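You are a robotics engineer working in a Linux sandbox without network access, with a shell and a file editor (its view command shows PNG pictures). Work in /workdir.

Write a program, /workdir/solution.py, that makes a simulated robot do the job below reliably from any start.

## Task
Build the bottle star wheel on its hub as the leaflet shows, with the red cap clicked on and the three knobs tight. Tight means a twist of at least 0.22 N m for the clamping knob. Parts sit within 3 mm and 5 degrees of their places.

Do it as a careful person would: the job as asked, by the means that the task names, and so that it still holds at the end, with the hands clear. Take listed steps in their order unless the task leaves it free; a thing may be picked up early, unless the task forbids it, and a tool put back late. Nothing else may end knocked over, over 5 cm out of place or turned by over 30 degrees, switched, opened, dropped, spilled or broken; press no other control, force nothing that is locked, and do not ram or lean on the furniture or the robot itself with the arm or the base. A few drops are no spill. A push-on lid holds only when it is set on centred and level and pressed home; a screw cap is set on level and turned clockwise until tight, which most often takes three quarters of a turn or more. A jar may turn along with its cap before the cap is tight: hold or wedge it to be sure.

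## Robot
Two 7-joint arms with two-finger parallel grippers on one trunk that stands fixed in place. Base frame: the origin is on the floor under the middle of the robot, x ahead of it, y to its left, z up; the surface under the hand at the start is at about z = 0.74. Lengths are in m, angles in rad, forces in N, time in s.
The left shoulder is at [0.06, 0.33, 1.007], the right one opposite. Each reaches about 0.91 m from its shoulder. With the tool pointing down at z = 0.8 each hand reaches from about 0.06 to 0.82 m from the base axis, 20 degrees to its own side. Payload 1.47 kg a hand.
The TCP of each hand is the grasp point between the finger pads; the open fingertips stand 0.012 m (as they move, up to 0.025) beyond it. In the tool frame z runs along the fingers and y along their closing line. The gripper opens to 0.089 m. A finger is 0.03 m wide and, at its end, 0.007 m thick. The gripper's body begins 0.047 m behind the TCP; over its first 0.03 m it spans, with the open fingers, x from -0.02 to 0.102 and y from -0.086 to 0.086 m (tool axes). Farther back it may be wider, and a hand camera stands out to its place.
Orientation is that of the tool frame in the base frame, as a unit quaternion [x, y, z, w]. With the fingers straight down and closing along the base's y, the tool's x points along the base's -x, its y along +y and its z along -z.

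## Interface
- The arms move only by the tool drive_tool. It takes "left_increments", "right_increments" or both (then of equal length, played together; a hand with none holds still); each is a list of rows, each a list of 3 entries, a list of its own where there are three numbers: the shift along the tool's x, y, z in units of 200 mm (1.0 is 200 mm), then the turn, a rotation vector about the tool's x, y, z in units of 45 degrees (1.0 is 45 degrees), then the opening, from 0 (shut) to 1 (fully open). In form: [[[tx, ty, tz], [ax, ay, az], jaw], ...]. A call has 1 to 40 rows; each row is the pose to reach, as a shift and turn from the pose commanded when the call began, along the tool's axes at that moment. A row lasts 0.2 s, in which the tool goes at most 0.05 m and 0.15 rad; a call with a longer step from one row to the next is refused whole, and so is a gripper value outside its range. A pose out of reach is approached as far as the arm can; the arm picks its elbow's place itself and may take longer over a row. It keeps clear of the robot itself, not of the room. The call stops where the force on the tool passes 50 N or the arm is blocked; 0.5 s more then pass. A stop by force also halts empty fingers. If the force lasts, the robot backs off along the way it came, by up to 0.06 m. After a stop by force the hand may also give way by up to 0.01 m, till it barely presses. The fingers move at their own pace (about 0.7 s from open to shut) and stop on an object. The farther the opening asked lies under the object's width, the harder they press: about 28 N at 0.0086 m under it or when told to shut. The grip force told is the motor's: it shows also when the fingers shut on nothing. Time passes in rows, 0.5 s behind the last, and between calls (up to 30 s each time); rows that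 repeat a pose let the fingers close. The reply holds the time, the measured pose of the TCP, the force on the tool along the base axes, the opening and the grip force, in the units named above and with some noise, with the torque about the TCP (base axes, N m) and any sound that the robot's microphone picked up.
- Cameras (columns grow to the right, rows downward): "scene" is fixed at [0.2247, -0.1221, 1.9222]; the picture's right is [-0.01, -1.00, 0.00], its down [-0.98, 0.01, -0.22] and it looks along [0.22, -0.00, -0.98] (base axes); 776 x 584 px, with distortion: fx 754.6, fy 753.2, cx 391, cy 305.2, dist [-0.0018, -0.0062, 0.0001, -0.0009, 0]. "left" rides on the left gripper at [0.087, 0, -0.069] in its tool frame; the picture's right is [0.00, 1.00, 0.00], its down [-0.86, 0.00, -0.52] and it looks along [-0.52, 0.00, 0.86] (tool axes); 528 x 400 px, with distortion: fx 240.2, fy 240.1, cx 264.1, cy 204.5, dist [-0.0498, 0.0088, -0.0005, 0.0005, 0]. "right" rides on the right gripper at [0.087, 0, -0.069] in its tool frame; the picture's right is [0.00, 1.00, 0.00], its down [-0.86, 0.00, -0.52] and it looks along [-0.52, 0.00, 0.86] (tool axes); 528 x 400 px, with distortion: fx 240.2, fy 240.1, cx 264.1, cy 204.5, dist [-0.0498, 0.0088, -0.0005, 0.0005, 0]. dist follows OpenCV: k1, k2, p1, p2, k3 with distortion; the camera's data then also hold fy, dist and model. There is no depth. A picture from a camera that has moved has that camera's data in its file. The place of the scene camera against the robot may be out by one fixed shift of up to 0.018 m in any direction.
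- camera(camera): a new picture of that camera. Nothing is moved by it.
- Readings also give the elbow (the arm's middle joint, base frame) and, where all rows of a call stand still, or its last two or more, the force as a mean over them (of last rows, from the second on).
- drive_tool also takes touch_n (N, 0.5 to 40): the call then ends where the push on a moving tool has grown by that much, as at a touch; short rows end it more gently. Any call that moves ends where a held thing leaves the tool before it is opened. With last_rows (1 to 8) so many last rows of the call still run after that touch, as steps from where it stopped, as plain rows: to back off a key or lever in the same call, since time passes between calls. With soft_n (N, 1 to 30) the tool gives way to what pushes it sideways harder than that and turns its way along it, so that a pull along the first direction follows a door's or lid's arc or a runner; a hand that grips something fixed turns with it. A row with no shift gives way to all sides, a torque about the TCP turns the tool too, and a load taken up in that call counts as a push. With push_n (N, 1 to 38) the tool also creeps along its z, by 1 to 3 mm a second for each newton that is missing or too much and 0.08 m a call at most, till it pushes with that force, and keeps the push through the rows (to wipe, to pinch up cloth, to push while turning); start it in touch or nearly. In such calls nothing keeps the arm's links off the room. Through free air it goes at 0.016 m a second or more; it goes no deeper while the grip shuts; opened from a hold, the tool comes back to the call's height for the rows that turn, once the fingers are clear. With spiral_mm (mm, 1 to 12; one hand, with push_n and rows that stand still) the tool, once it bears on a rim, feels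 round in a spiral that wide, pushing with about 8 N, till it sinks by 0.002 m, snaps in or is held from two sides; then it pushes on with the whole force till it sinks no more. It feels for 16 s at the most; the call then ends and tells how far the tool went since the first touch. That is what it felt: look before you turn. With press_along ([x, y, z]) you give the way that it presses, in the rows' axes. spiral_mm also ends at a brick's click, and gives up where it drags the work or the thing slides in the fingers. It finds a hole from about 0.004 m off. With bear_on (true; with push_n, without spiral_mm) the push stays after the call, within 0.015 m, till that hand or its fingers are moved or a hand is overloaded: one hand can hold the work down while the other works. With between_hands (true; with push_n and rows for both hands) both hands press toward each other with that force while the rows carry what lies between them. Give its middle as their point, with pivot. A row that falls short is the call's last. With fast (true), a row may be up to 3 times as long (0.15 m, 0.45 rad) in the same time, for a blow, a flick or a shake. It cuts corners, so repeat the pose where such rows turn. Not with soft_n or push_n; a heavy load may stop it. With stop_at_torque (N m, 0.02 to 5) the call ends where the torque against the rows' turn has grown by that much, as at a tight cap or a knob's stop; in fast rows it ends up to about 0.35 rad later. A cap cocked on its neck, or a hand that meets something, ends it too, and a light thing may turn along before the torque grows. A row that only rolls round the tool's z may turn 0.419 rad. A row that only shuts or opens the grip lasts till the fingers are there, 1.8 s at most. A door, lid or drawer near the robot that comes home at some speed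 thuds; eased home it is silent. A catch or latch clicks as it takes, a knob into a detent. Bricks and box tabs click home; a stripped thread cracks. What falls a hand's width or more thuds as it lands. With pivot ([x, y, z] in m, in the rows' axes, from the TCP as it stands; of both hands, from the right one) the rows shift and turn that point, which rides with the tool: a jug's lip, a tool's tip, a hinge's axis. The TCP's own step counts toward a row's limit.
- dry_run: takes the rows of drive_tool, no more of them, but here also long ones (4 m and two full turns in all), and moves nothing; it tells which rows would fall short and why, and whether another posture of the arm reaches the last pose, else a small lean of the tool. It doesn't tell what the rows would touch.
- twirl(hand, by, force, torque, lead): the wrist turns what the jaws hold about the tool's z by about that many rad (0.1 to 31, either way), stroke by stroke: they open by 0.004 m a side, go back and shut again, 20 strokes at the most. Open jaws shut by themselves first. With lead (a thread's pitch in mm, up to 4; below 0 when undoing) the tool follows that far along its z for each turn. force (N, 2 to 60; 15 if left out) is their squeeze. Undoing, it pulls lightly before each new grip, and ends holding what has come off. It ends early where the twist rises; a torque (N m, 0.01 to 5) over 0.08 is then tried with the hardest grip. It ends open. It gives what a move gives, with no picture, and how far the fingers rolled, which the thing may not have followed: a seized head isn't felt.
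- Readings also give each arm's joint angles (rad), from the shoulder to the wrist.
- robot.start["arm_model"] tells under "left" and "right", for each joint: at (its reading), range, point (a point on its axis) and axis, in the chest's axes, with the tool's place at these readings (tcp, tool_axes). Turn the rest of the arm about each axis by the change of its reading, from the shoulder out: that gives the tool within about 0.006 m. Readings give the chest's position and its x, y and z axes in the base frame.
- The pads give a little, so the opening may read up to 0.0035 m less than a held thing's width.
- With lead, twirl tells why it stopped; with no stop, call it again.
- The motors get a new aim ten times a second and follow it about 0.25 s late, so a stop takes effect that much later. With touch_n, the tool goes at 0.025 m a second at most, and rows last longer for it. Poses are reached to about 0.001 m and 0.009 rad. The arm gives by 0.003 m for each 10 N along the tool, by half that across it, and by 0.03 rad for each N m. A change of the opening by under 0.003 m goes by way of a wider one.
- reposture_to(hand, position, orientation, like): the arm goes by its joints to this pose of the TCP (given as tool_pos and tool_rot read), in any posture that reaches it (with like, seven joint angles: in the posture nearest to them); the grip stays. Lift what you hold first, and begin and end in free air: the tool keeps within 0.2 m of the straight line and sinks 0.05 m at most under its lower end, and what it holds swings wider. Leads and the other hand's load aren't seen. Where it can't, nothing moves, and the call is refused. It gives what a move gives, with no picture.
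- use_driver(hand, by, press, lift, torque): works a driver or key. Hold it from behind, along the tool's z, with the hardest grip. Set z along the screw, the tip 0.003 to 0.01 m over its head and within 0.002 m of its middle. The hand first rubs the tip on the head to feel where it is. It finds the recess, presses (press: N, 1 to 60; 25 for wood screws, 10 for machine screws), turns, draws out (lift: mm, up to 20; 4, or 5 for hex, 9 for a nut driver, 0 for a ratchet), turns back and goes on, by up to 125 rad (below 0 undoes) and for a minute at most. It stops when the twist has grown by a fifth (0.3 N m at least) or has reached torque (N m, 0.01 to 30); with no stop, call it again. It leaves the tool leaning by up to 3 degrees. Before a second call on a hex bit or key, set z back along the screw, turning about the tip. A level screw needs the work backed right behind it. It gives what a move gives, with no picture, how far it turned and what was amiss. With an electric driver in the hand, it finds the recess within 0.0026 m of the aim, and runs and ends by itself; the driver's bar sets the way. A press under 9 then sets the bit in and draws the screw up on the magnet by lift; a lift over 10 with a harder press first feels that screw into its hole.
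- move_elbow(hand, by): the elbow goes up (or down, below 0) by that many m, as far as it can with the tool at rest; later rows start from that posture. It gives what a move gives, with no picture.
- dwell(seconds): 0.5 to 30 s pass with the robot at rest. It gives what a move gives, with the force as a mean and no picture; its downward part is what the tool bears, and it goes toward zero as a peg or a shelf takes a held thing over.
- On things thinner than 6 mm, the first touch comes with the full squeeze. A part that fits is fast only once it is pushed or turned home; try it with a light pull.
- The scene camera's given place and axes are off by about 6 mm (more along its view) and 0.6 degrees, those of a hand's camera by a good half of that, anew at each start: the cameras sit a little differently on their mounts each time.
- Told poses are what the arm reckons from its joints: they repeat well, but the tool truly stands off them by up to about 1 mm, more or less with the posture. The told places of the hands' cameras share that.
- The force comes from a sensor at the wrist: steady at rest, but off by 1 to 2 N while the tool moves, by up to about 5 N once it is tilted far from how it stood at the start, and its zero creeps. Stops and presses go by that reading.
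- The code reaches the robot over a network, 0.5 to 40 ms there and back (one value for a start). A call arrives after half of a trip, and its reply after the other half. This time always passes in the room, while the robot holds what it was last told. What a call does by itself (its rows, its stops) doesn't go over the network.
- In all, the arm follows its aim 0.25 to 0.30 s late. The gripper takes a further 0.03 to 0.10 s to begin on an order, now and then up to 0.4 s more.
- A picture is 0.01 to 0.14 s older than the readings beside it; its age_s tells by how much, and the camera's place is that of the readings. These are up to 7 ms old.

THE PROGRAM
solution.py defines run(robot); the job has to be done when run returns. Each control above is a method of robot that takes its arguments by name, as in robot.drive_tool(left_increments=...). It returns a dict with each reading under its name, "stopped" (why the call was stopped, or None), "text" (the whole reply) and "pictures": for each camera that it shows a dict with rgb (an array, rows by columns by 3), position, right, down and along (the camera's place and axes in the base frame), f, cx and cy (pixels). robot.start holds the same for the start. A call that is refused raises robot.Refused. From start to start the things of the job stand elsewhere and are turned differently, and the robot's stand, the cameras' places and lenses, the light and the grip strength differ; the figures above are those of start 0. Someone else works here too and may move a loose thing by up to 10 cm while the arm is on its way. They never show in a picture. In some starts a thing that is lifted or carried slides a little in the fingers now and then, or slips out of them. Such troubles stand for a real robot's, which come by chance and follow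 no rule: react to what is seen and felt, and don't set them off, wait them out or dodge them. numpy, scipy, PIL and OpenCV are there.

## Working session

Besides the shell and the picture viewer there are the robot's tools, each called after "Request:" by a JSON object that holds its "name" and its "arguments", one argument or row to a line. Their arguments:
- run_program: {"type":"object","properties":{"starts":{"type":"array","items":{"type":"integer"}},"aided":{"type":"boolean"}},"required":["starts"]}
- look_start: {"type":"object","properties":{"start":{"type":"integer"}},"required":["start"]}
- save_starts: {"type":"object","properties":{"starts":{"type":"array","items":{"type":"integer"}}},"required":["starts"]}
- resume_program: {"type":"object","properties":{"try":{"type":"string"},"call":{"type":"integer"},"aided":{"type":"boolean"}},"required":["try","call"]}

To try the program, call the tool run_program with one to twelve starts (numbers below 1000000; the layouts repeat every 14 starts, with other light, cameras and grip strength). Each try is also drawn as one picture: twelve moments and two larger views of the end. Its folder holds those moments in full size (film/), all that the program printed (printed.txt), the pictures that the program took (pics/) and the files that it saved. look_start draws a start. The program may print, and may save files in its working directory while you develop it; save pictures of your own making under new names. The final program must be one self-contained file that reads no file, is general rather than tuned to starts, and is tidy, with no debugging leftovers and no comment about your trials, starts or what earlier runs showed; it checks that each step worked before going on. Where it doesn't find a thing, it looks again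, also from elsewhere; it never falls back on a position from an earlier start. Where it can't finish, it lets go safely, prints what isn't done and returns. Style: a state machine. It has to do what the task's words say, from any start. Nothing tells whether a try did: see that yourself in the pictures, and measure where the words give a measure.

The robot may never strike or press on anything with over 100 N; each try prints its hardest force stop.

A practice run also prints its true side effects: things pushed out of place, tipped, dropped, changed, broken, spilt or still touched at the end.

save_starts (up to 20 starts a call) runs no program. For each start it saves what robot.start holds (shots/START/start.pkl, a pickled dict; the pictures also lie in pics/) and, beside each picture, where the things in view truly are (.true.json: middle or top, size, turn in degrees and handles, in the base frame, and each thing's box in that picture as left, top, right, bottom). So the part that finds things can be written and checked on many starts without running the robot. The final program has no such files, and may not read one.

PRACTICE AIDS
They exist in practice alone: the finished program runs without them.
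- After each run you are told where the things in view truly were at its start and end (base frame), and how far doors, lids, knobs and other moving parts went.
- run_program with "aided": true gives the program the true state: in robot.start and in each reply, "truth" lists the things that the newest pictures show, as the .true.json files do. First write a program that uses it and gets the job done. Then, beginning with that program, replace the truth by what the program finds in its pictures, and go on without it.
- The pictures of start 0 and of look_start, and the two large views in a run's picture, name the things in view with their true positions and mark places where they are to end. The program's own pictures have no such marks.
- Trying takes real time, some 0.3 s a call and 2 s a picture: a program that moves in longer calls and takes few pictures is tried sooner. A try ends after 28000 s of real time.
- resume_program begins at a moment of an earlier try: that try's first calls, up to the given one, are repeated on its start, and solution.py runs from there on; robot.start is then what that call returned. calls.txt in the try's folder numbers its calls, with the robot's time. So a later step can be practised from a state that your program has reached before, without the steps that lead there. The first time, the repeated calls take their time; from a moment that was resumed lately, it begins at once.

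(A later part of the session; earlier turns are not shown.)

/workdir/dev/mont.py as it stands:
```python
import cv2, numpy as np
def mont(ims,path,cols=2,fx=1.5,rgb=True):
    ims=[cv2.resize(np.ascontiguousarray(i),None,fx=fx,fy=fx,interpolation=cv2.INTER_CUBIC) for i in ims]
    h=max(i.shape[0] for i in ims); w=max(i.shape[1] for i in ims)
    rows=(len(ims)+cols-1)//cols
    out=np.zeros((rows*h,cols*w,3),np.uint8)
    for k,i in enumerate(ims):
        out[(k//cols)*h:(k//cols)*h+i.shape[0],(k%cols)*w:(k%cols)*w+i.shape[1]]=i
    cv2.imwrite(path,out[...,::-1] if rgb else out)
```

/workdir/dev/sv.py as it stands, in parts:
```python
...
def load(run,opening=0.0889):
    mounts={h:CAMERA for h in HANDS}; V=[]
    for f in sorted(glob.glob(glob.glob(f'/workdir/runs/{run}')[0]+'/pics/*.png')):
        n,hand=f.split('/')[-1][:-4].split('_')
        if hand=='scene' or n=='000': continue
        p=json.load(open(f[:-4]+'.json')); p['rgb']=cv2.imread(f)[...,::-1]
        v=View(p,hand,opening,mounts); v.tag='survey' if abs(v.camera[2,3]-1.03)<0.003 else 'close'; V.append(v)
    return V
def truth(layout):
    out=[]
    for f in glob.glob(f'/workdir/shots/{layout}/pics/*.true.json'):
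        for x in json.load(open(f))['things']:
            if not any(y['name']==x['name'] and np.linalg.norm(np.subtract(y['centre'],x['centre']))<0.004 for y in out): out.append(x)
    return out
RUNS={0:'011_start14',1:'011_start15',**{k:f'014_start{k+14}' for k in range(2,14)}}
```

```bash
cd /workdir; cat dev/src/30_arm.py dev/tb.py dev/ld.py dev/sv.py dev/t4.py
```

```text
# ---------------------------------------------------------------- the arms

FULL_OPEN = 0.0889
LIMIT_MARGIN = 0.12


class Arm:
    """One arm: its kinematics, its latest readings and its moves."""

    def __init__(self, rig, hand):
        self.rig, self.hand = rig, hand
        start = rig.robot.start
        model = start["arm_model"][hand]
        chest = frame(start["chest position"], np.array(start["chest axes"]).T)
        self.zero = np.array(model["at"])
        self.limits = np.array(model["range"]) + [LIMIT_MARGIN, -LIMIT_MARGIN]
        self.pivots = apply(chest, model["point"])
        self.axes = unit(model["axis"]) @ chest[:3, :3].T
        axes = Rotation.from_matrix(np.array(model["tool_axes"]).T).as_matrix()
        self.tool_at_zero = chest @ frame(model["tcp"], axes)
        self.shoulder = self.pivots[0]
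        self.side = 1 if hand == "left" else -1
        self.jaw = 1.0
        self.aim = None

    def reading(self, name):
        return np.array(self.rig.readings[f"{self.hand}_{name}"])

    @property
    def pose(self):
        return frame(self.reading("tool_pos"), Rotation.from_quat(self.reading("tool_rot")).as_matrix())

    @property
    def joints(self):
        return self.reading("joint angles")

    @property
    def opening(self):
        return float(self.reading("opening"))

    def forward(self, joints):
        """The tool's pose, and a point on and the direction of each joint's axis."""
        turn, shift, pivots, axes = np.eye(3), np.zeros(3), [], []
        for pivot, axis, angle in zip(self.pivots, self.axes, joints - self.zero):
            pivots.append(turn @ pivot + shift)
            axes.append(turn @ axis)
            turn = turn @ turned(axis * angle)
            shift = pivots[-1] - turn @ pivot
        return frame(shift, turn) @ self.tool_at_zero, np.array(pivots), np.array(axes)

    def _step(self, joints, goal, pull=0.0):
        """One damped least-squares step toward the goal; pull raises the elbow."""
        pose, pivots, axes = self.forward(joints)
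        jacobian = np.vstack([np.cross(axes, pose[:3, 3] - pivots).T, 0.3 * axes.T])
        error = twist_to(pose, goal) * [1, 1, 1, 0.3, 0.3, 0.3]
        wish = np.zeros(7)
        wish[2] = -pull * joints[2]
        solved = np.linalg.solve(jacobian @ jacobian.T + 1e-4 * np.eye(6), error - jacobian @ wish)
        step = wish + jacobian.T @ solved
        return joints + step / max(1, np.abs(step).max() / 0.5), np.linalg.norm(error)

    def _allowed(self, joints):
        return bool(np.all((joints > self.limits[:, 0]) & (joints < self.limits[:, 1])) and joints[3] > 0.45)

    def posture(self, goal):
        """Joint angles that reach the goal with the elbow up, or None."""
        wrist = goal[:3, 3] - 0.247 * goal[:3, 2] - self.shoulder
        if np.linalg.norm(wrist) > 0.72:
            return None
        joints = np.array([np.arctan2(wrist[1], wrist[0]) * self.axes[0, 2], 0.2, 0, 1.8, 0, 1.4, 0])
        pose, _, axes = self.forward(joints)
        level = turned(np.cross(goal[:3, 2], pose[:3, 2])) @ goal[:3, 0]
        joints[6] = np.arctan2(np.cross(pose[:3, 0], level) @ axes[6], pose[:3, 0] @ level)
        for count in range(40):
            joints, error = self._step(joints, goal, 0.7 if count < 20 else 0)
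            if error < 2e-4 and (abs(joints[2]) < 0.1 or count >= 20):
                joints[6] = wrapped(joints[6])
                return joints if self._allowed(joints) else None
        return None

    def follow(self, joints, path):
        """The joint angles along a path of poses, or None if the arm cannot keep to it."""
        trail = []
        for goal in path:
            before = joints
            for _ in range(3):
                joints, error = self._step(joints, goal)
            if error > 0.003 or np.abs(joints - before).max() > 0.6 or not self._allowed(joints):
                return None
            trail.append(joints)
        return trail

    def drive(self, path, jaw=None, **options):
        """Runs through the poses; gives the reason if the robot stopped on the way."""
        if jaw is not None:
            self.jaw = float(np.clip(jaw / FULL_OPEN, 0, 1))
        for first in range(0, len(path), 40):
            chunk = path[first:first + 40]
            steps = [inverse(self.aim) @ pose for pose in chunk]
            rows = [[(s[:3, 3] / 0.2).tolist(), (turn_of(s[:3, :3]) / (45 * DEG)).tolist(), self.jaw] for s in steps]
            stopped = self.rig.call("drive_tool", **{f"{self.hand}_increments": rows}, **options)
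            miss = twist_to(chunk[-1], self.pose)
            if stopped or np.linalg.norm(miss[:3]) > 0.004 or np.linalg.norm(miss[3:]) > 0.03:
                self.aim = self.pose
                return stopped or "short"
            self.aim = nudged(chunk[-1], 0.25 * miss)
        return None

    def slide(self, goal, step=0.02, turn=0.1, rest=0, **options):
        return self.drive(line(self.aim, goal, step, turn) + [goal] * rest, **options)

    def settle(self, goal, within=0.3 * MM):
        """The joints move in small steps, so aim again until the tool stands where it should."""
        for _ in range(5):
            self.slide(goal, 0.01, 0.05, rest=1)
            miss = twist_to(self.pose, goal)
            if np.linalg.norm(miss[:2]) < within and np.linalg.norm(miss[3:]) < 0.007:
                break
            self.aim = nudged(self.aim, -0.3 * miss)

    def set_jaws(self, opening):
        self.drive([self.aim], jaw=opening)

    def look(self):
        return self.rig.look(self)


def line(start, goal, step, turn, spins=0):
    """Poses on the straight way to the goal, with so many extra full turns about the vertical."""
    change = Rotation.from_matrix(goal[:3, :3] @ start[:3, :3].T).as_quat()
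    yaw = wrapped(2 * np.arctan2(change[2], change[3]))
    swing = turn_of(turned(-yaw * UP) @ goal[:3, :3] @ start[:3, :3].T)
    yaw += 2 * np.pi * spins
    shift = goal[:3, 3] - start[:3, 3]
    count = int(np.ceil(max(np.linalg.norm(shift) / step, np.hypot(yaw, np.linalg.norm(swing)) / turn, 1)))
    return [frame(start[:3, 3] + share * shift, turned(share * yaw * UP) @ turned(share * swing) @ start[:3, :3])
            for share in np.arange(1, count + 1) / count]


class Rig:
    """The robot: its calls, its latest readings, its arms and their cameras."""

    def __init__(self, robot):
        self.robot = robot
        self.readings = robot.start
        self.mounts = {hand: CAMERA for hand in HANDS}
        self.arms = [Arm(self, hand) for hand in HANDS]
        for arm in self.arms:
            arm.aim = arm.pose

    def call(self, control, **arguments):
        self.readings = getattr(self.robot, control)(**arguments)
        return self.readings["stopped"]

    def look(self, arm):
        picture = self.robot.camera(camera=arm.hand)["pictures"][arm.hand]
        return View(picture, arm.hand, arm.opening, self.mounts)

import pickle
np.set_printoptions(precision=2,suppress=True,linewidth=180)
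def show(T): return np.r_[T[:3,3]*1000,np.degrees([heading(T),lean(T)])]
SHOTS=[]
def shot(arm,tag=''):
    v=arm.look(); SHOTS.append(dict(tag=tag,hand=v.hand,opening=v.opening,tool=v.tool,rgb=v.rgb,focal=v.focal,centre=v.centre,lens=v.lens,mount=v.mounts[v.hand])); return v
def st(arm,tag,why=None):
    r=arm.rig.readings; extra=[l[:150] for l in r['text'].split('\n') if not l.startswith(('left','right','clock','chest','stop'))]; why=why and why[:70]
    print(tag,'t',r['clock'],show(arm.pose)[:3],'F',arm.reading('contact_force'),'Tq',arm.reading('wrist_torque'),'op',arm.opening,arm.reading('grasp_force'),why,extra)
def go(arm,goal,z=1.0,step=0.035,turn=0.13):
    a=arm.aim; up=shifted(a,UP*max(0,z-a[2,3])); ov=shifted(goal,UP*max(0,z-goal[2,3]))
    for spins in (0,1,-1):
        p=line(a,up,step,turn)+line(up,ov,step,turn,spins)+line(ov,goal,step,turn)
        if arm.follow(arm.joints,p) is not None: break
    else:
        print('no follow',show(goal)); p=line(a,up,step,turn)+line(up,ov,step,turn)+line(ov,goal,step,turn)
    w=arm.drive(p+[goal]); 
    if w: st(arm,'go',w)
def lookpose(target,dist,yaw=0,tilt=0):
    T=tool_down((0,0,0),yaw*DEG,tilt*DEG); C=T@CAMERA
    return shifted(T,np.array(target)-C[:3,2]*dist-C[:3,3])
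MOUNTS={0:([-2.61,-2.34,3.66,1.1,1.54,-3.04],[0.99,-1.49,-3.66,-1.02,0.19,0.08]),14:([-0.13,-2.48,-1.72,2.22,-0.03,2.45],[5.14,4.44,0.4,-3.22,1.26,0.53])}
def setup(robot,start=0):
    rig=Rig(robot)
    for h,m in zip(HANDS,MOUNTS[start]): rig.mounts[h]=nudged(CAMERA,np.array(m)*1e-3)
    for a in rig.arms: a.jaw=a.opening/FULL_OPEN
    return rig,rig.arms[0],rig.arms[1]
def trav(arm,goal,z=0.93,step=0.045,turn=0.14):
    a=arm.aim; up=shifted(a,UP*max(0,z-a[2,3])); ov=shifted(goal,UP*max(0,z-goal[2,3]))
    for spins in (0,1,-1):
        p=(line(a,up,step,turn) if a[2,3]<z else [])+line(up,ov,step,turn,spins)+(line(ov,goal,step,turn) if goal[2,3]<z else [])
        if arm.follow(arm.joints,p) is not None:
            w=arm.drive(p+[goal])
            if w: st(arm,'trav',w); raise Trouble(w)
            return True
    q=arm.posture(ov)
    if q is None: print('unreachable',arm.hand,show(goal)); raise Trouble('unreachable')
    print('reposture',arm.hand,show(goal),arm.joints,q)
    arm.slide(up,step)
    arm.rig.call('reposture_to',hand=arm.hand,position=ov[:3,3].tolist(),orientation=Rotation.from_matrix(ov[:3,:3]).as_quat().tolist(),like=q.tolist()); arm.aim=arm.pose
    print('  got',arm.joints); arm.slide(goal,0.04,rest=1); return True
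def inhand(arm,shape,G,tag,prior=None,reaches=(14,8,4,2)):
    v=shot(arm,tag); T,a=fit(shape,v.tool@G,[v],prior=prior,reaches=reaches); G2=inverse(v.tool)@T
    print(tag,'inhand change (tool axes)',twist_to(G,G2)*1e3,'agree %.2f'%a,show(T)); return G2
def save(): pickle.dump(SHOTS,open('shots.pkl','wb'))
HUB0=upright((0.5303,-0.1493,0.74))
import glob,pickle,sys,time,json
for _f in sorted(glob.glob('/workdir/dev/src/*.py')): exec(compile(open(_f).read(),_f,'exec'))
sys.path.insert(0,'/workdir/dev')
from mont import mont
np.set_printoptions(precision=2,suppress=True,linewidth=180)
def overlay(view,items,zoom=4,half=60,others=(),centre=None,flip=False):
    c=view.project(apply(items[0][1],items[0][0].middle)) if centre is None else np.array(centre)
    x0,y0=np.round(c-half).astype(int)
    im=cv2.warpAffine(view.rgb,np.array([[zoom,0,-x0*zoom],[0,zoom,-y0*zoom]],float),(int(2*half*zoom),int(2*half*zoom)),flags=cv2.INTER_CUBIC)
    for sh,T in items:
        o=Outline(sh,T,view,others,2); r,w=o.match(T,1.5)
        for p,ww in zip(o.pixels,w):
            cv2.circle(im,tuple(np.round((p-[x0,y0])*zoom).astype(int)),1,(0,255,255) if ww>0.4 else (255,0,255),-1)
    return im[::-1,::-1] if flip else im
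def show(T): return np.r_[T[:3,3]*1000,np.degrees([heading(T),lean(T)])]
def shots(run):
    out=[]
    for s in pickle.load(open(glob.glob(f'/workdir/runs/{run}*/shots.pkl')[0],'rb')):
        C=s['tool']@CAMERA
        v=View(dict(right=C[:3,0],down=C[:3,1],along=C[:3,2],position=C[:3,3],f=s['focal'][0],fy=s['focal'][1],cx=s['centre'][0],cy=s['centre'][1],dist=s['lens'],rgb=s['rgb']),s['hand'],s['opening'],{s['hand']:s['mount']})
        v.tag=s['tag']; out.append(v)
    return out
def rectify(v,x0,x1,y0,y1,z,mmpx=0.5,grid=0.01):
    xs=np.arange(x1,x0,-mmpx*MM); ys=np.arange(y1,y0,-mmpx*MM)
    P=np.stack(np.broadcast_arrays(xs[:,None],ys[None,:],z),-1); px=v.project(P).astype(np.float32)
    im=cv2.remap(v.rgb,px,None,cv2.INTER_CUBIC)
    if grid:
        for x in np.arange(np.ceil(x0/grid),x1/grid)*grid:
            for y in np.arange(np.ceil(y0/grid),y1/grid)*grid:
                big=abs(x/0.05-round(x/0.05))<1e-6 and abs(y/0.05-round(y/0.05))<1e-6
                cv2.circle(im,(int(round((y1-y)/mmpx/MM)),int(round((x1-x)/mmpx/MM))),2 if big else 0,(0,255,255) if big else (0,0,255),-1)
    return im
exec(open('/workdir/dev/ld.py').read())
def load(run,opening=0.0889):
    mounts={h:CAMERA for h in HANDS}; V=[]
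    for f in sorted(glob.glob(glob.glob(f'/workdir/runs/{run}')[0]+'/pics/*.png')):
        n,hand=f.split('/')[-1][:-4].split('_')
        if hand=='scene' or n=='000': continue
        p=json.load(open(f[:-4]+'.json')); p['rgb']=cv2.imread(f)[...,::-1]
        v=View(p,hand,opening,mounts); v.tag='survey' if abs(v.camera[2,3]-1.03)<0.003 else 'close'; V.append(v)
    return V
def truth(layout):
    out=[]
    for f in glob.glob(f'/workdir/shots/{layout}/pics/*.true.json'):
        for x in json.load(open(f))['things']:
            if not any(y['name']==x['name'] and np.linalg.norm(np.subtract(y['centre'],x['centre']))<0.004 for y in out): out.append(x)
    return out
RUNS={0:'011_start14',1:'011_start15',**{k:f'014_start{k+14}' for k in range(2,14)}}
HINGE=frame((0.103,0,0.006))
def drooped(theta): return HINGE@about('y',-theta)@inverse(HINGE)
def find_droop(arm,H0,tag,thetas):
    v=shot(arm,tag); best=None
    for th in thetas:
        T,a=fit(PLATE,v.tool@H0@drooped(th*DEG),[v],prior=doubt(3,8),reaches=(10,5,2))
        if best is None or a>best[1]: best=T,a
    T,a=best; H=inverse(v.tool)@T
    print(tag,'droop %.1f'%(lean(T)/DEG),'agree %.2f'%a,'hinge moved',(apply(H,HINGE[:3,3])-apply(H0,HINGE[:3,3]))*1e3,'op',arm.opening,'Fz',arm.reading('contact_force')[2])
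    return H,T
def do_plate(arm,A,hub,psi,seat,r=0.111,deep=0.0,ask=0):
    H0=inverse(frame((r,0,fingertip(0.028)-deep))@about('y',np.pi))
    G=A@inverse(H0); print('G',show(G))
    trav(arm,shifted(G,UP*0.06)); arm.set_jaws(0.05); arm.settle(shifted(G,UP*0.02))
    w=arm.slide(G,0.005,touch_n=6); arm.set_jaws(ask); st(arm,'grip',w); assert arm.opening>0.02
    find_droop(arm,H0,'gripped',[0])
    top=upright((G[0,3],G[1,3],1.09),heading(G)+np.pi)@about('y',np.pi)
    w=arm.slide(top,0.012,rest=2); H,T=find_droop(arm,H0,'lifted',range(0,100,12))
    L=hub@upright((0,0,0.112),psi*DEG)
    def at(th):
        s=0.042+0.025*np.sin(th); c=np.array([-0.042,0,0])+about('y',-th)[:3,:3]@np.array([0.103+s,0,0.006])
        return L@frame(c-HINGE[:3,3])@inverse(H0)
    th0=min(lean(T)+15*DEG,80*DEG)
    trav(arm,shifted(at(th0),UP*0.02),1.09,0.02,0.07); H,T=find_droop(arm,H0,'over',range(0,100,12))
    w=arm.drive([at(t) for t in np.linspace(th0,14*DEG,int(th0/DEG/3))],touch_n=8); st(arm,'14deg',w); H,T=find_droop(arm,H0,'14deg',[14])
    w=arm.drive([at(t) for t in np.linspace(14*DEG,0,8)],touch_n=8); st(arm,'level',w)
    for k in range(3):
        H,T=find_droop(arm,H0,'level',[0]); print('   plate in hub frame',show(inverse(L)@T))
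        E=inverse(L)@T; fix=L@inverse(upright((E[0,3],E[1,3],0),heading(E)))@inverse(L)
        if np.linalg.norm(E[:2,3])<0.0004 and abs(heading(E))<0.3*DEG: break
        arm.settle(fix@arm.pose)
    w=arm.slide(shifted(arm.aim,UP*(seat-0.112+0.002)),0.003,touch_n=5); st(arm,'insert',w)
    H,T=find_droop(arm,H0,'in',[0]); print('   plate in hub frame',show(inverse(hub)@T))
    arm.set_jaws(0.05); arm.slide(shifted(arm.aim,UP*0.1)); v=shot(arm,'after'); T,a=fit(PLATE,hub@frame((0,0,seat)),[v],[(HUB,hub)]); print('after',show(inverse(hub)@T),a)
def run(robot):
    import time; t0=time.time()
    rig,L,R=setup(robot,14)
    hub=upright((0.53075,-0.1494,0.7395))
    try:
        vs=[]
        for yaw in (-200,-120):
            trav(R,lookpose((0.547,-0.568,0.755),0.22,yaw,10),0.9); vs.append(shot(R))
        P2,a=fit(PLATE,upright((0.547,-0.568,0.749),92*DEG),vs,reaches=(14,8,4,2)); print(show(P2),a)
        do_plate(R,P2,hub,-60,0.035)
    finally: save(); print('real',time.time()-t0,time.process_time())
```

View /workdir/start0/pics/000_scene.png

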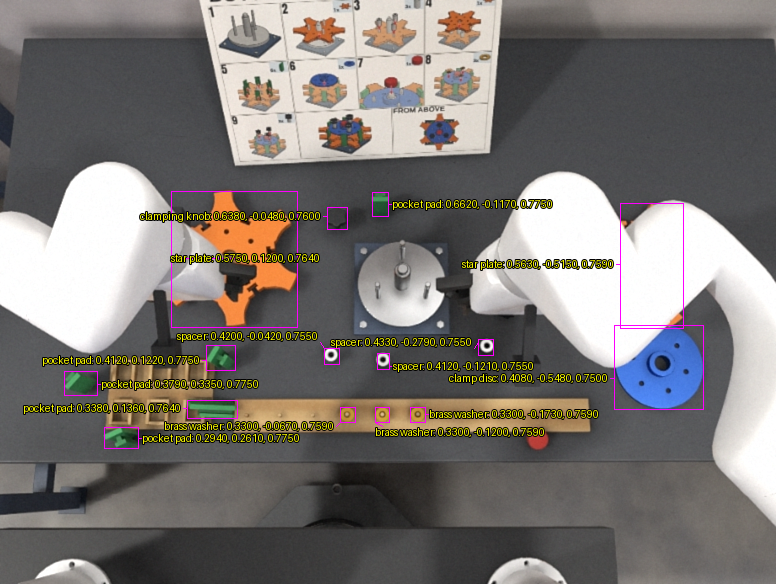

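```bash
cd /workdir; ls view | head -80; ls shots/0 shots/0/pics; cat shots/0/pics/000_scene.true.json | head -c 2500; echo; ls runs/014_start16/pics | head -50; cat dev/t3.py; cat dev/mont.py
```

```text
a.png
b.png
c.png
d.png
leaf.png
m0.png
m1.png
m2.png
shots/0:
pics
start.pkl

shots/0/pics:
000_left.json
000_left.png
000_left.true.json
000_right.json
000_right.png
000_right.true.json
000_scene.json
000_scene.png
000_scene.true.json
{"time_s": 0.0, "things": [{"name": "star plate", "centre": [0.575, 0.12, 0.764], "size": [0.203, 0.22, 0.012], "yaw": -82.0, "tilt": 0, "foot_top_z": [0.758, 0.77], "box": [171, 191, 297, 327]}, {"name": "star plate", "centre": [0.563, -0.515, 0.759], "size": [0.203, 0.22, 0.012], "yaw": 3.0, "tilt": 7, "foot_top_z": [0.739, 0.779], "box": [620, 203, 683, 328]}, {"name": "pocket pad", "centre": [0.294, 0.261, 0.775], "size": [0.021, 0.026, 0.07], "yaw": 25.0, "tilt": 0, "foot_top_z": [0.74, 0.81], "box": [104, 427, 138, 448]}, {"name": "pocket pad", "centre": [0.412, 0.122, 0.775], "size": [0.021, 0.026, 0.07], "yaw": 61.0, "tilt": 0, "foot_top_z": [0.74, 0.81], "box": [206, 345, 235, 370]}, {"name": "pocket pad", "centre": [0.662, -0.117, 0.775], "size": [0.021, 0.026, 0.07], "yaw": -179.0, "tilt": 0, "foot_top_z": [0.74, 0.81], "box": [372, 192, 388, 216]}, {"name": "pocket pad", "centre": [0.379, 0.335, 0.775], "size": [0.021, 0.026, 0.07], "yaw": -129.0, "tilt": 0, "foot_top_z": [0.74, 0.81], "box": [64, 371, 97, 395]}, {"name": "pocket pad", "centre": [0.534, 0.349, 0.775], "size": [0.021, 0.026, 0.07], "yaw": 40.0, "tilt": 0, "foot_top_z": [0.74, 0.81]}, {"name": "pocket pad", "centre": [0.338, 0.136, 0.764], "size": [0.021, 0.026, 0.07], "yaw": -10.0, "tilt": 62, "foot_top_z": [0.734, 0.795], "box": [187, 400, 237, 418]}, {"name":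 "spacer", "centre": [0.412, -0.121, 0.755], "size": [0.02, 0.02, 0.03], "yaw": 177.0, "tilt": 0, "foot_top_z": [0.74, 0.77], "box": [377, 353, 389, 369]}, {"name": "brass washer", "centre": [0.33, -0.067, 0.759], "size": [0.022, 0.022, 0.003], "yaw": -90.0, "tilt": 0, "foot_top_z": [0.758, 0.761], "box": [340, 407, 355, 422]}, {"name": "spacer", "centre": [0.433, -0.279, 0.755], "size": [0.02, 0.02, 0.03], "yaw": 146.0, "tilt": 0, "foot_top_z": [0.74, 0.77], "box": [478, 339, 493, 355]}, {"name": "brass washer", "centre": [0.33, -0.12, 0.759], "size": [0.022, 0.022, 0.003], "yaw": -90.0, "tilt": 0, "foot_top_z": [0.758, 0.761], "box": [375, 407, 389, 422]}, {"name": "spacer", "centre": [0.42, -0.042, 0.755], "size": [0.02, 0.02, 0.03], "yaw": -51.0, "tilt": 0, "foot_top_z": [0.74, 0.77], "box": [324, 348, 339, 364]}, {"name": "brass washer", "centre": [0.33, -0.173, 0.759], "size": [0.022, 0.022, 0.003], "yaw": -90.0, "tilt": 0, "foot_top_z": [0.758, 0.761], "box": [410, 407, 425, 422]}, {"name": "clamp disc", "centre": [0.408, -0.548, 0.75], "size": [0.136, 0.135, 0.02], "yaw": -76.0, "tilt": 0, "foot_top_z": [0.74, 0.76
000_left.json
000_left.png
000_right.json
000_right.png
000_scene.json
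000_scene.png
002_left.json
002_left.png
004_left.json
004_left.png
007_left.json
007_left.png
009_left.json
009_left.png
011_left.json
011_left.png
014_left.json
014_left.png
016_left.json
016_left.png
019_left.json
019_left.png
021_left.json
021_left.png
025_right.json
025_right.png
028_right.json
028_right.png
030_right.json
030_right.png
032_right.json
032_right.png
035_right.json
035_right.png
037_right.json
037_right.png
def eyepose(eye,yaw,tilt):
    T=tool_down((0,0,0),yaw*DEG,tilt*DEG); C=T@CAMERA
    return shifted(T,np.array(eye)-C[:3,3])
TRUTH=[]
def grab(arm,tag):
    r=arm.rig.robot.camera(camera=arm.hand); TRUTH.append(r.get('truth'))
    SHOTS.append(dict(tag=tag,hand=arm.hand,opening=arm.opening,picture=r['pictures'][arm.hand],joints=arm.joints))
def run(robot):
    import time
    rig=Rig(robot); L,R=rig.arms
    truth=robot.start['truth']; truth=truth['things'] if isinstance(truth,dict) else truth
    W=np.array([t['centre'] for t in truth if t['name']=='brass washer']).mean(0); hub=np.array([W[0]+0.2,W[1]-0.03,0.79])
    plates=[np.array(t['centre']) for t in truth if t['name']=='star plate']
    t0=time.time()
    L.jaw=R.jaw=1.0
    for arm,ys in ((L,(0.06,0.17,0.28,0.39,0.50)),(R,(-0.05,-0.16,-0.27,-0.38,-0.49,-0.60,-0.71))):
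        for y in ys:
            x=0.40 if round((y-0.06)/0.11)%2==0 else 0.56
            trav(arm,eyepose((x,y,1.03),90*arm.side,25)); grab(arm,'survey')
        P=min(plates,key=lambda p:np.linalg.norm(p-arm.shoulder))
        for yaw,tilt in ((30,15),(100,0),(170,10),(240,0)):
            T=lookpose(P,0.22,yaw*arm.side,tilt)
            if arm.posture(T) is not None and trav(arm,T,0.9): grab(arm,'plate')
        if arm is R:
            for yaw,tilt in ((-240,0),(-130,0),(-20,0)):
                T=lookpose(hub,0.24,yaw,tilt)
                if arm.posture(T) is not None and trav(arm,T,0.9): grab(arm,'hub')
            G=tool_down((hub[0],hub[1],0.865),-20*DEG); trav(R,shifted(G,UP*0.03)); R.set_jaws(0.04); R.slide(shifted(G,UP*0.012)); R.set_jaws(0); print('grip on post',R.opening,R.reading('grasp_force')); R.set_jaws(0.05)
        trav(arm,tool_down((0.3,0.55*arm.side,1.05),120*DEG*arm.side))
    r=robot.camera(camera='scene'); TRUTH.append(r.get('truth'))
    print('real',time.time()-t0)
    pickle.dump(dict(shots=SHOTS,truth=[truth]+TRUTH,scene=r['pictures']['scene'],hub=hub),open('survey.pkl','wb'))
import cv2, numpy as np
def mont(ims,path,cols=2,fx=1.5,rgb=True):
    ims=[cv2.resize(np.ascontiguousarray(i),None,fx=fx,fy=fx,interpolation=cv2.INTER_CUBIC) for i in ims]
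    h=max(i.shape[0] for i in ims); w=max(i.shape[1] for i in ims)
    rows=(len(ims)+cols-1)//cols
    out=np.zeros((rows*h,cols*w,3),np.uint8)
    for k,i in enumerate(ims):
        out[(k//cols)*h:(k//cols)*h+i.shape[0],(k%cols)*w:(k%cols)*w+i.shape[1]]=i
    cv2.imwrite(path,out[...,::-1] if rgb else out)
```

```bash
cd /workdir; cat > /tmp/a.py <<'E'
exec(open('/workdir/dev/sv.py').read())
V=load(RUNS[10])
S=[v for v in V if v.tag=='survey']
mont([v.rgb for v in S],'view/a.png',cols=3,fx=1.0)
for t in truth(10): print(t['name'],t['centre'],t['yaw'],t['tilt'])
E
python3 /tmp/a.py
```

```text
star plate [0.581, 0.308, 0.76] 107.0 7
star plate [0.565, -0.403, 0.76] -16.0 7
pocket pad [0.396, 0.32, 0.779] -91.0 0
pocket pad [0.46, 0.484, 0.775] -134.0 0
pocket pad [0.54, 0.135, 0.775] 79.0 0
pocket pad [0.358, 0.487, 0.775] 178.0 0
pocket pad [0.406, 0.135, 0.775] 167.0 0
pocket pad [0.284, 0.488, 0.775] 3.0 0
spacer [0.48, 0.127, 0.755] 87.0 0
brass washer [0.33, 0.033, 0.759] -90.0 0
spacer [0.541, 0.06, 0.755] -4.0 0
brass washer [0.33, -0.02, 0.759] -90.0 0
spacer [0.523, -0.182, 0.755] 108.0 0
brass washer [0.33, -0.073, 0.759] -90.0 0
clamp disc [0.44, -0.387, 0.75] -97.0 0
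clamping knob [0.43, 0.129, 0.756] -168.0 90
```

View /workdir/view/a.png

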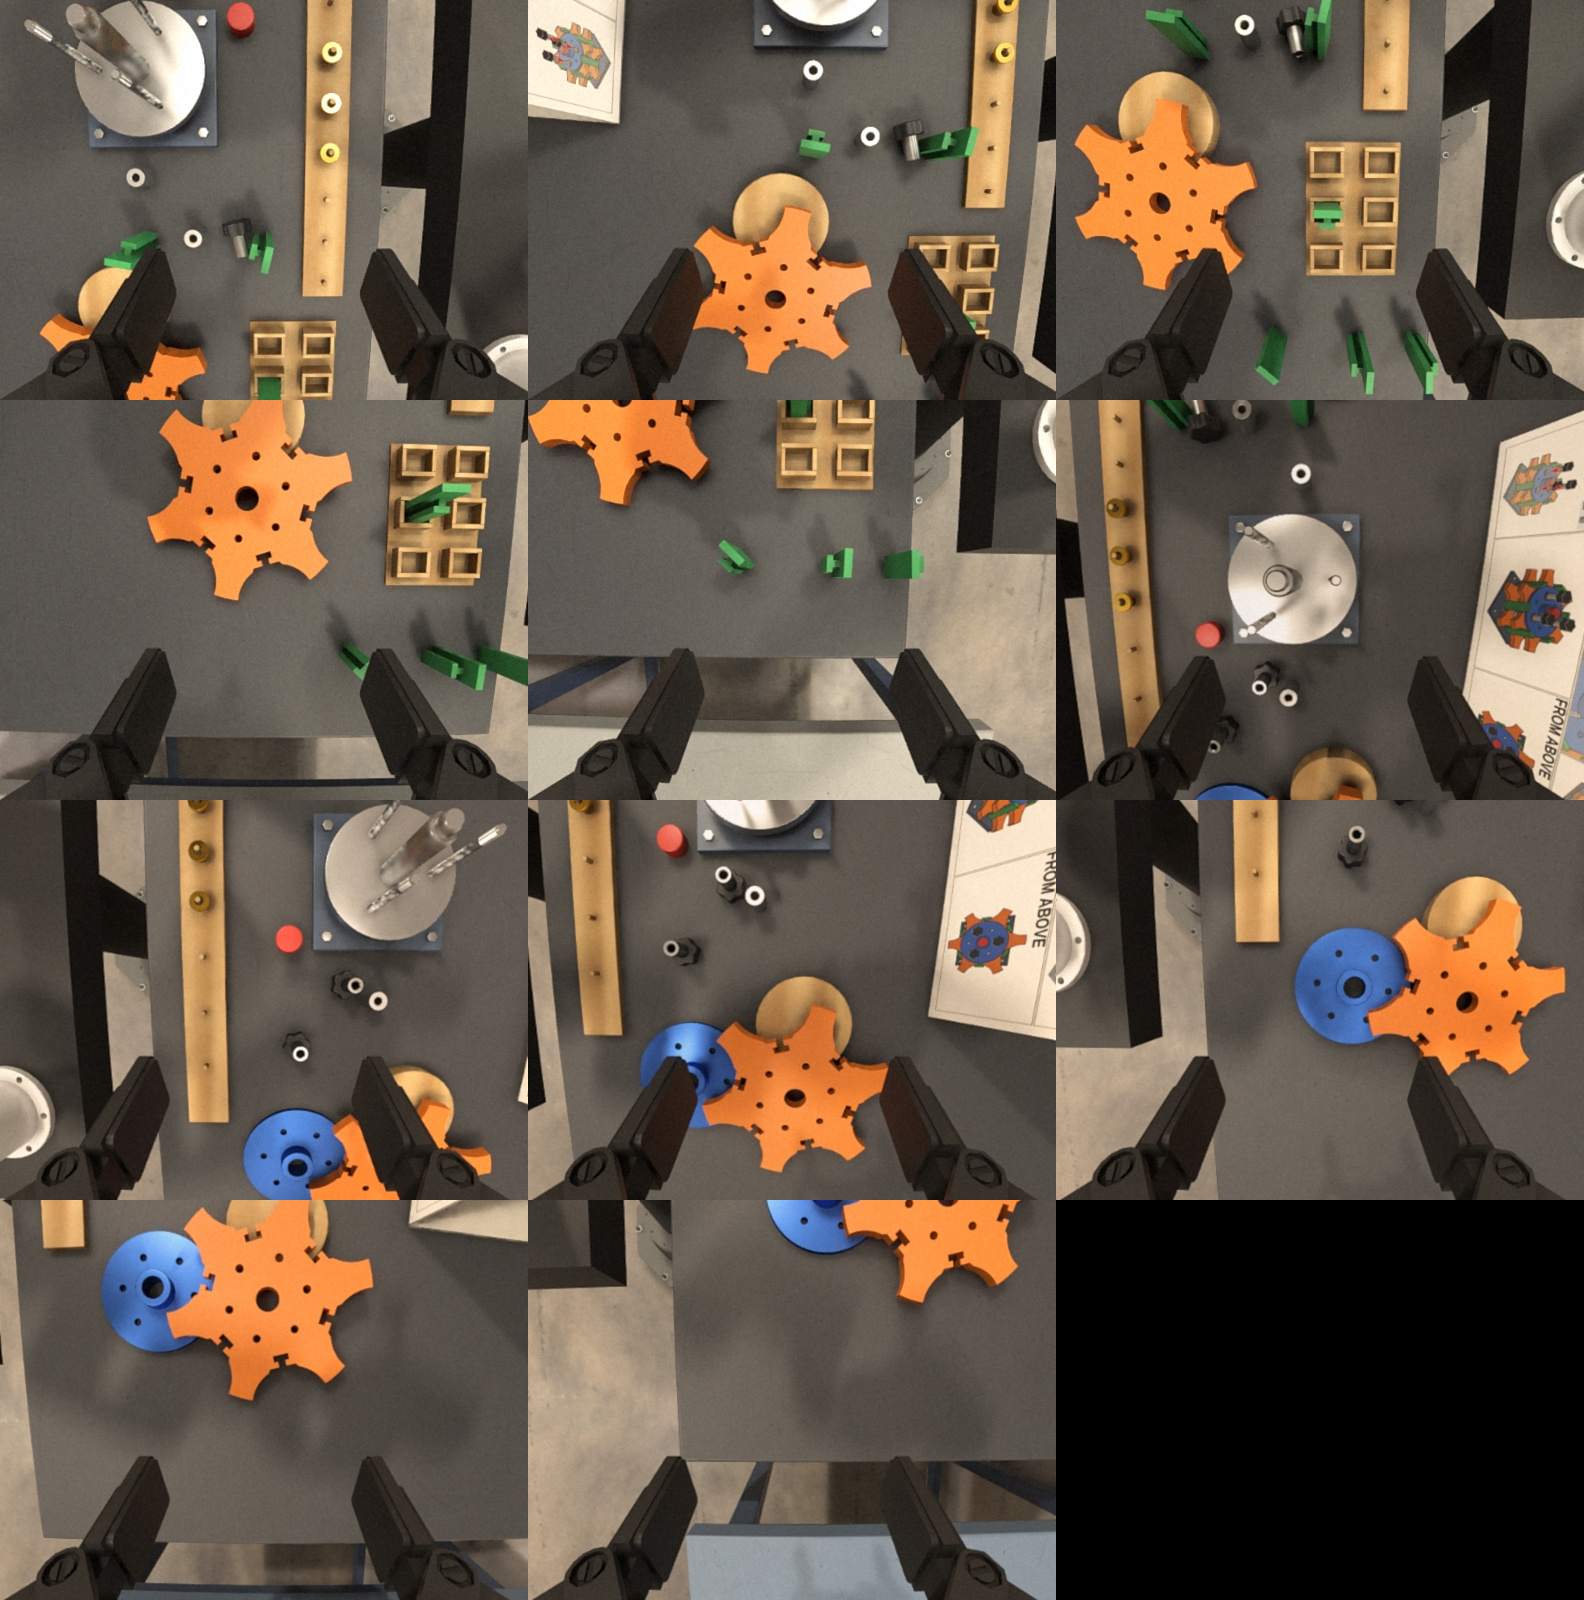

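```bash
cd /workdir; cat > /tmp/a.py <<'E'
exec(open('/workdir/dev/sv.py').read())
TABLE,DARK,BRIGHT,RED,ORANGE,WOOD,BRASS,GREEN,BLUE,SLATE,UNSEEN=range(11)
def labels(v):
    rgb=cv2.GaussianBlur(v.rgb.astype(np.float32),(0,0),0.8)
    px=rgb[v.clear>0][::7]; top=px.max(1)
    grey=px[(top-px.min(1)<0.25*top)&(top>30)&(top<150)]
    ref=np.median(grey,0)
    h,s,val=cv2.split(cv2.cvtColor(rgb/ref,cv2.COLOR_RGB2HSV))
    c=s*val
    vivid=(s>0.25)&(c>0.15)
    lab=np.select([v.clear==0,vivid&((h<13)|(h>330)),vivid&(h<22+20*s)&(h<36)&(s>0.45),vivid&(h>43)&(h<75)&(s>0.5),vivid&(h<75),vivid&(h<180),vivid&(s>0.45),(h>190)&(h<250)&(s>0.14)&(c>0.09),val>1.45,val<0.58],
      [UNSEEN,RED,ORANGE,BRASS,WOOD,GREEN,BLUE,SLATE,BRIGHT,DARK],TABLE).astype(np.uint8)
    return lab,ref
PAL=np.array([(90,90,90),(0,0,0),(255,255,255),(255,0,0),(255,128,0),(160,120,70),(255,255,0),(0,220,0),(0,60,255),(120,160,200),(60,0,60)],np.uint8)
ims=[]
for L,k in ((2,5),(4,7),(5,1),(7,6),(9,7),(12,5)):
    S=[v for v in load(RUNS[L]) if v.tag=='survey']
    lab,ref=labels(S[k]); print(L,[labels(s)[1].round().astype(int).tolist() for s in S[::2]])
    ims+=[S[k].rgb,PAL[lab]]
mont(ims,'view/a.png',cols=4,fx=0.9)
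E
python3 /tmp/a.py
```

```text
2 [[87, 92, 96], [82, 88, 93], [85, 91, 97], [83, 84, 88], [84, 85, 90], [88, 90, 95]]
4 [[73, 71, 68], [78, 77, 74], [81, 79, 77], [83, 80, 78], [89, 86, 84], [96, 93, 91]]
5 [[77, 75, 77], [76, 74, 77], [73, 72, 74], [92, 93, 96], [95, 96, 99], [95, 96, 100]]
7 [[86, 86, 85], [95, 94, 93], [81, 81, 80], [84, 94, 97], [84, 93, 96], [86, 96, 100]]
9 [[80, 80, 83], [91, 91, 95], [94, 94, 99], [83, 86, 90], [92, 95, 100], [90, 93, 99]]
12 [[92, 91, 95], [99, 99, 105], [91, 92, 97], [95, 98, 101], [98, 101, 104], [98, 100, 102]]
```

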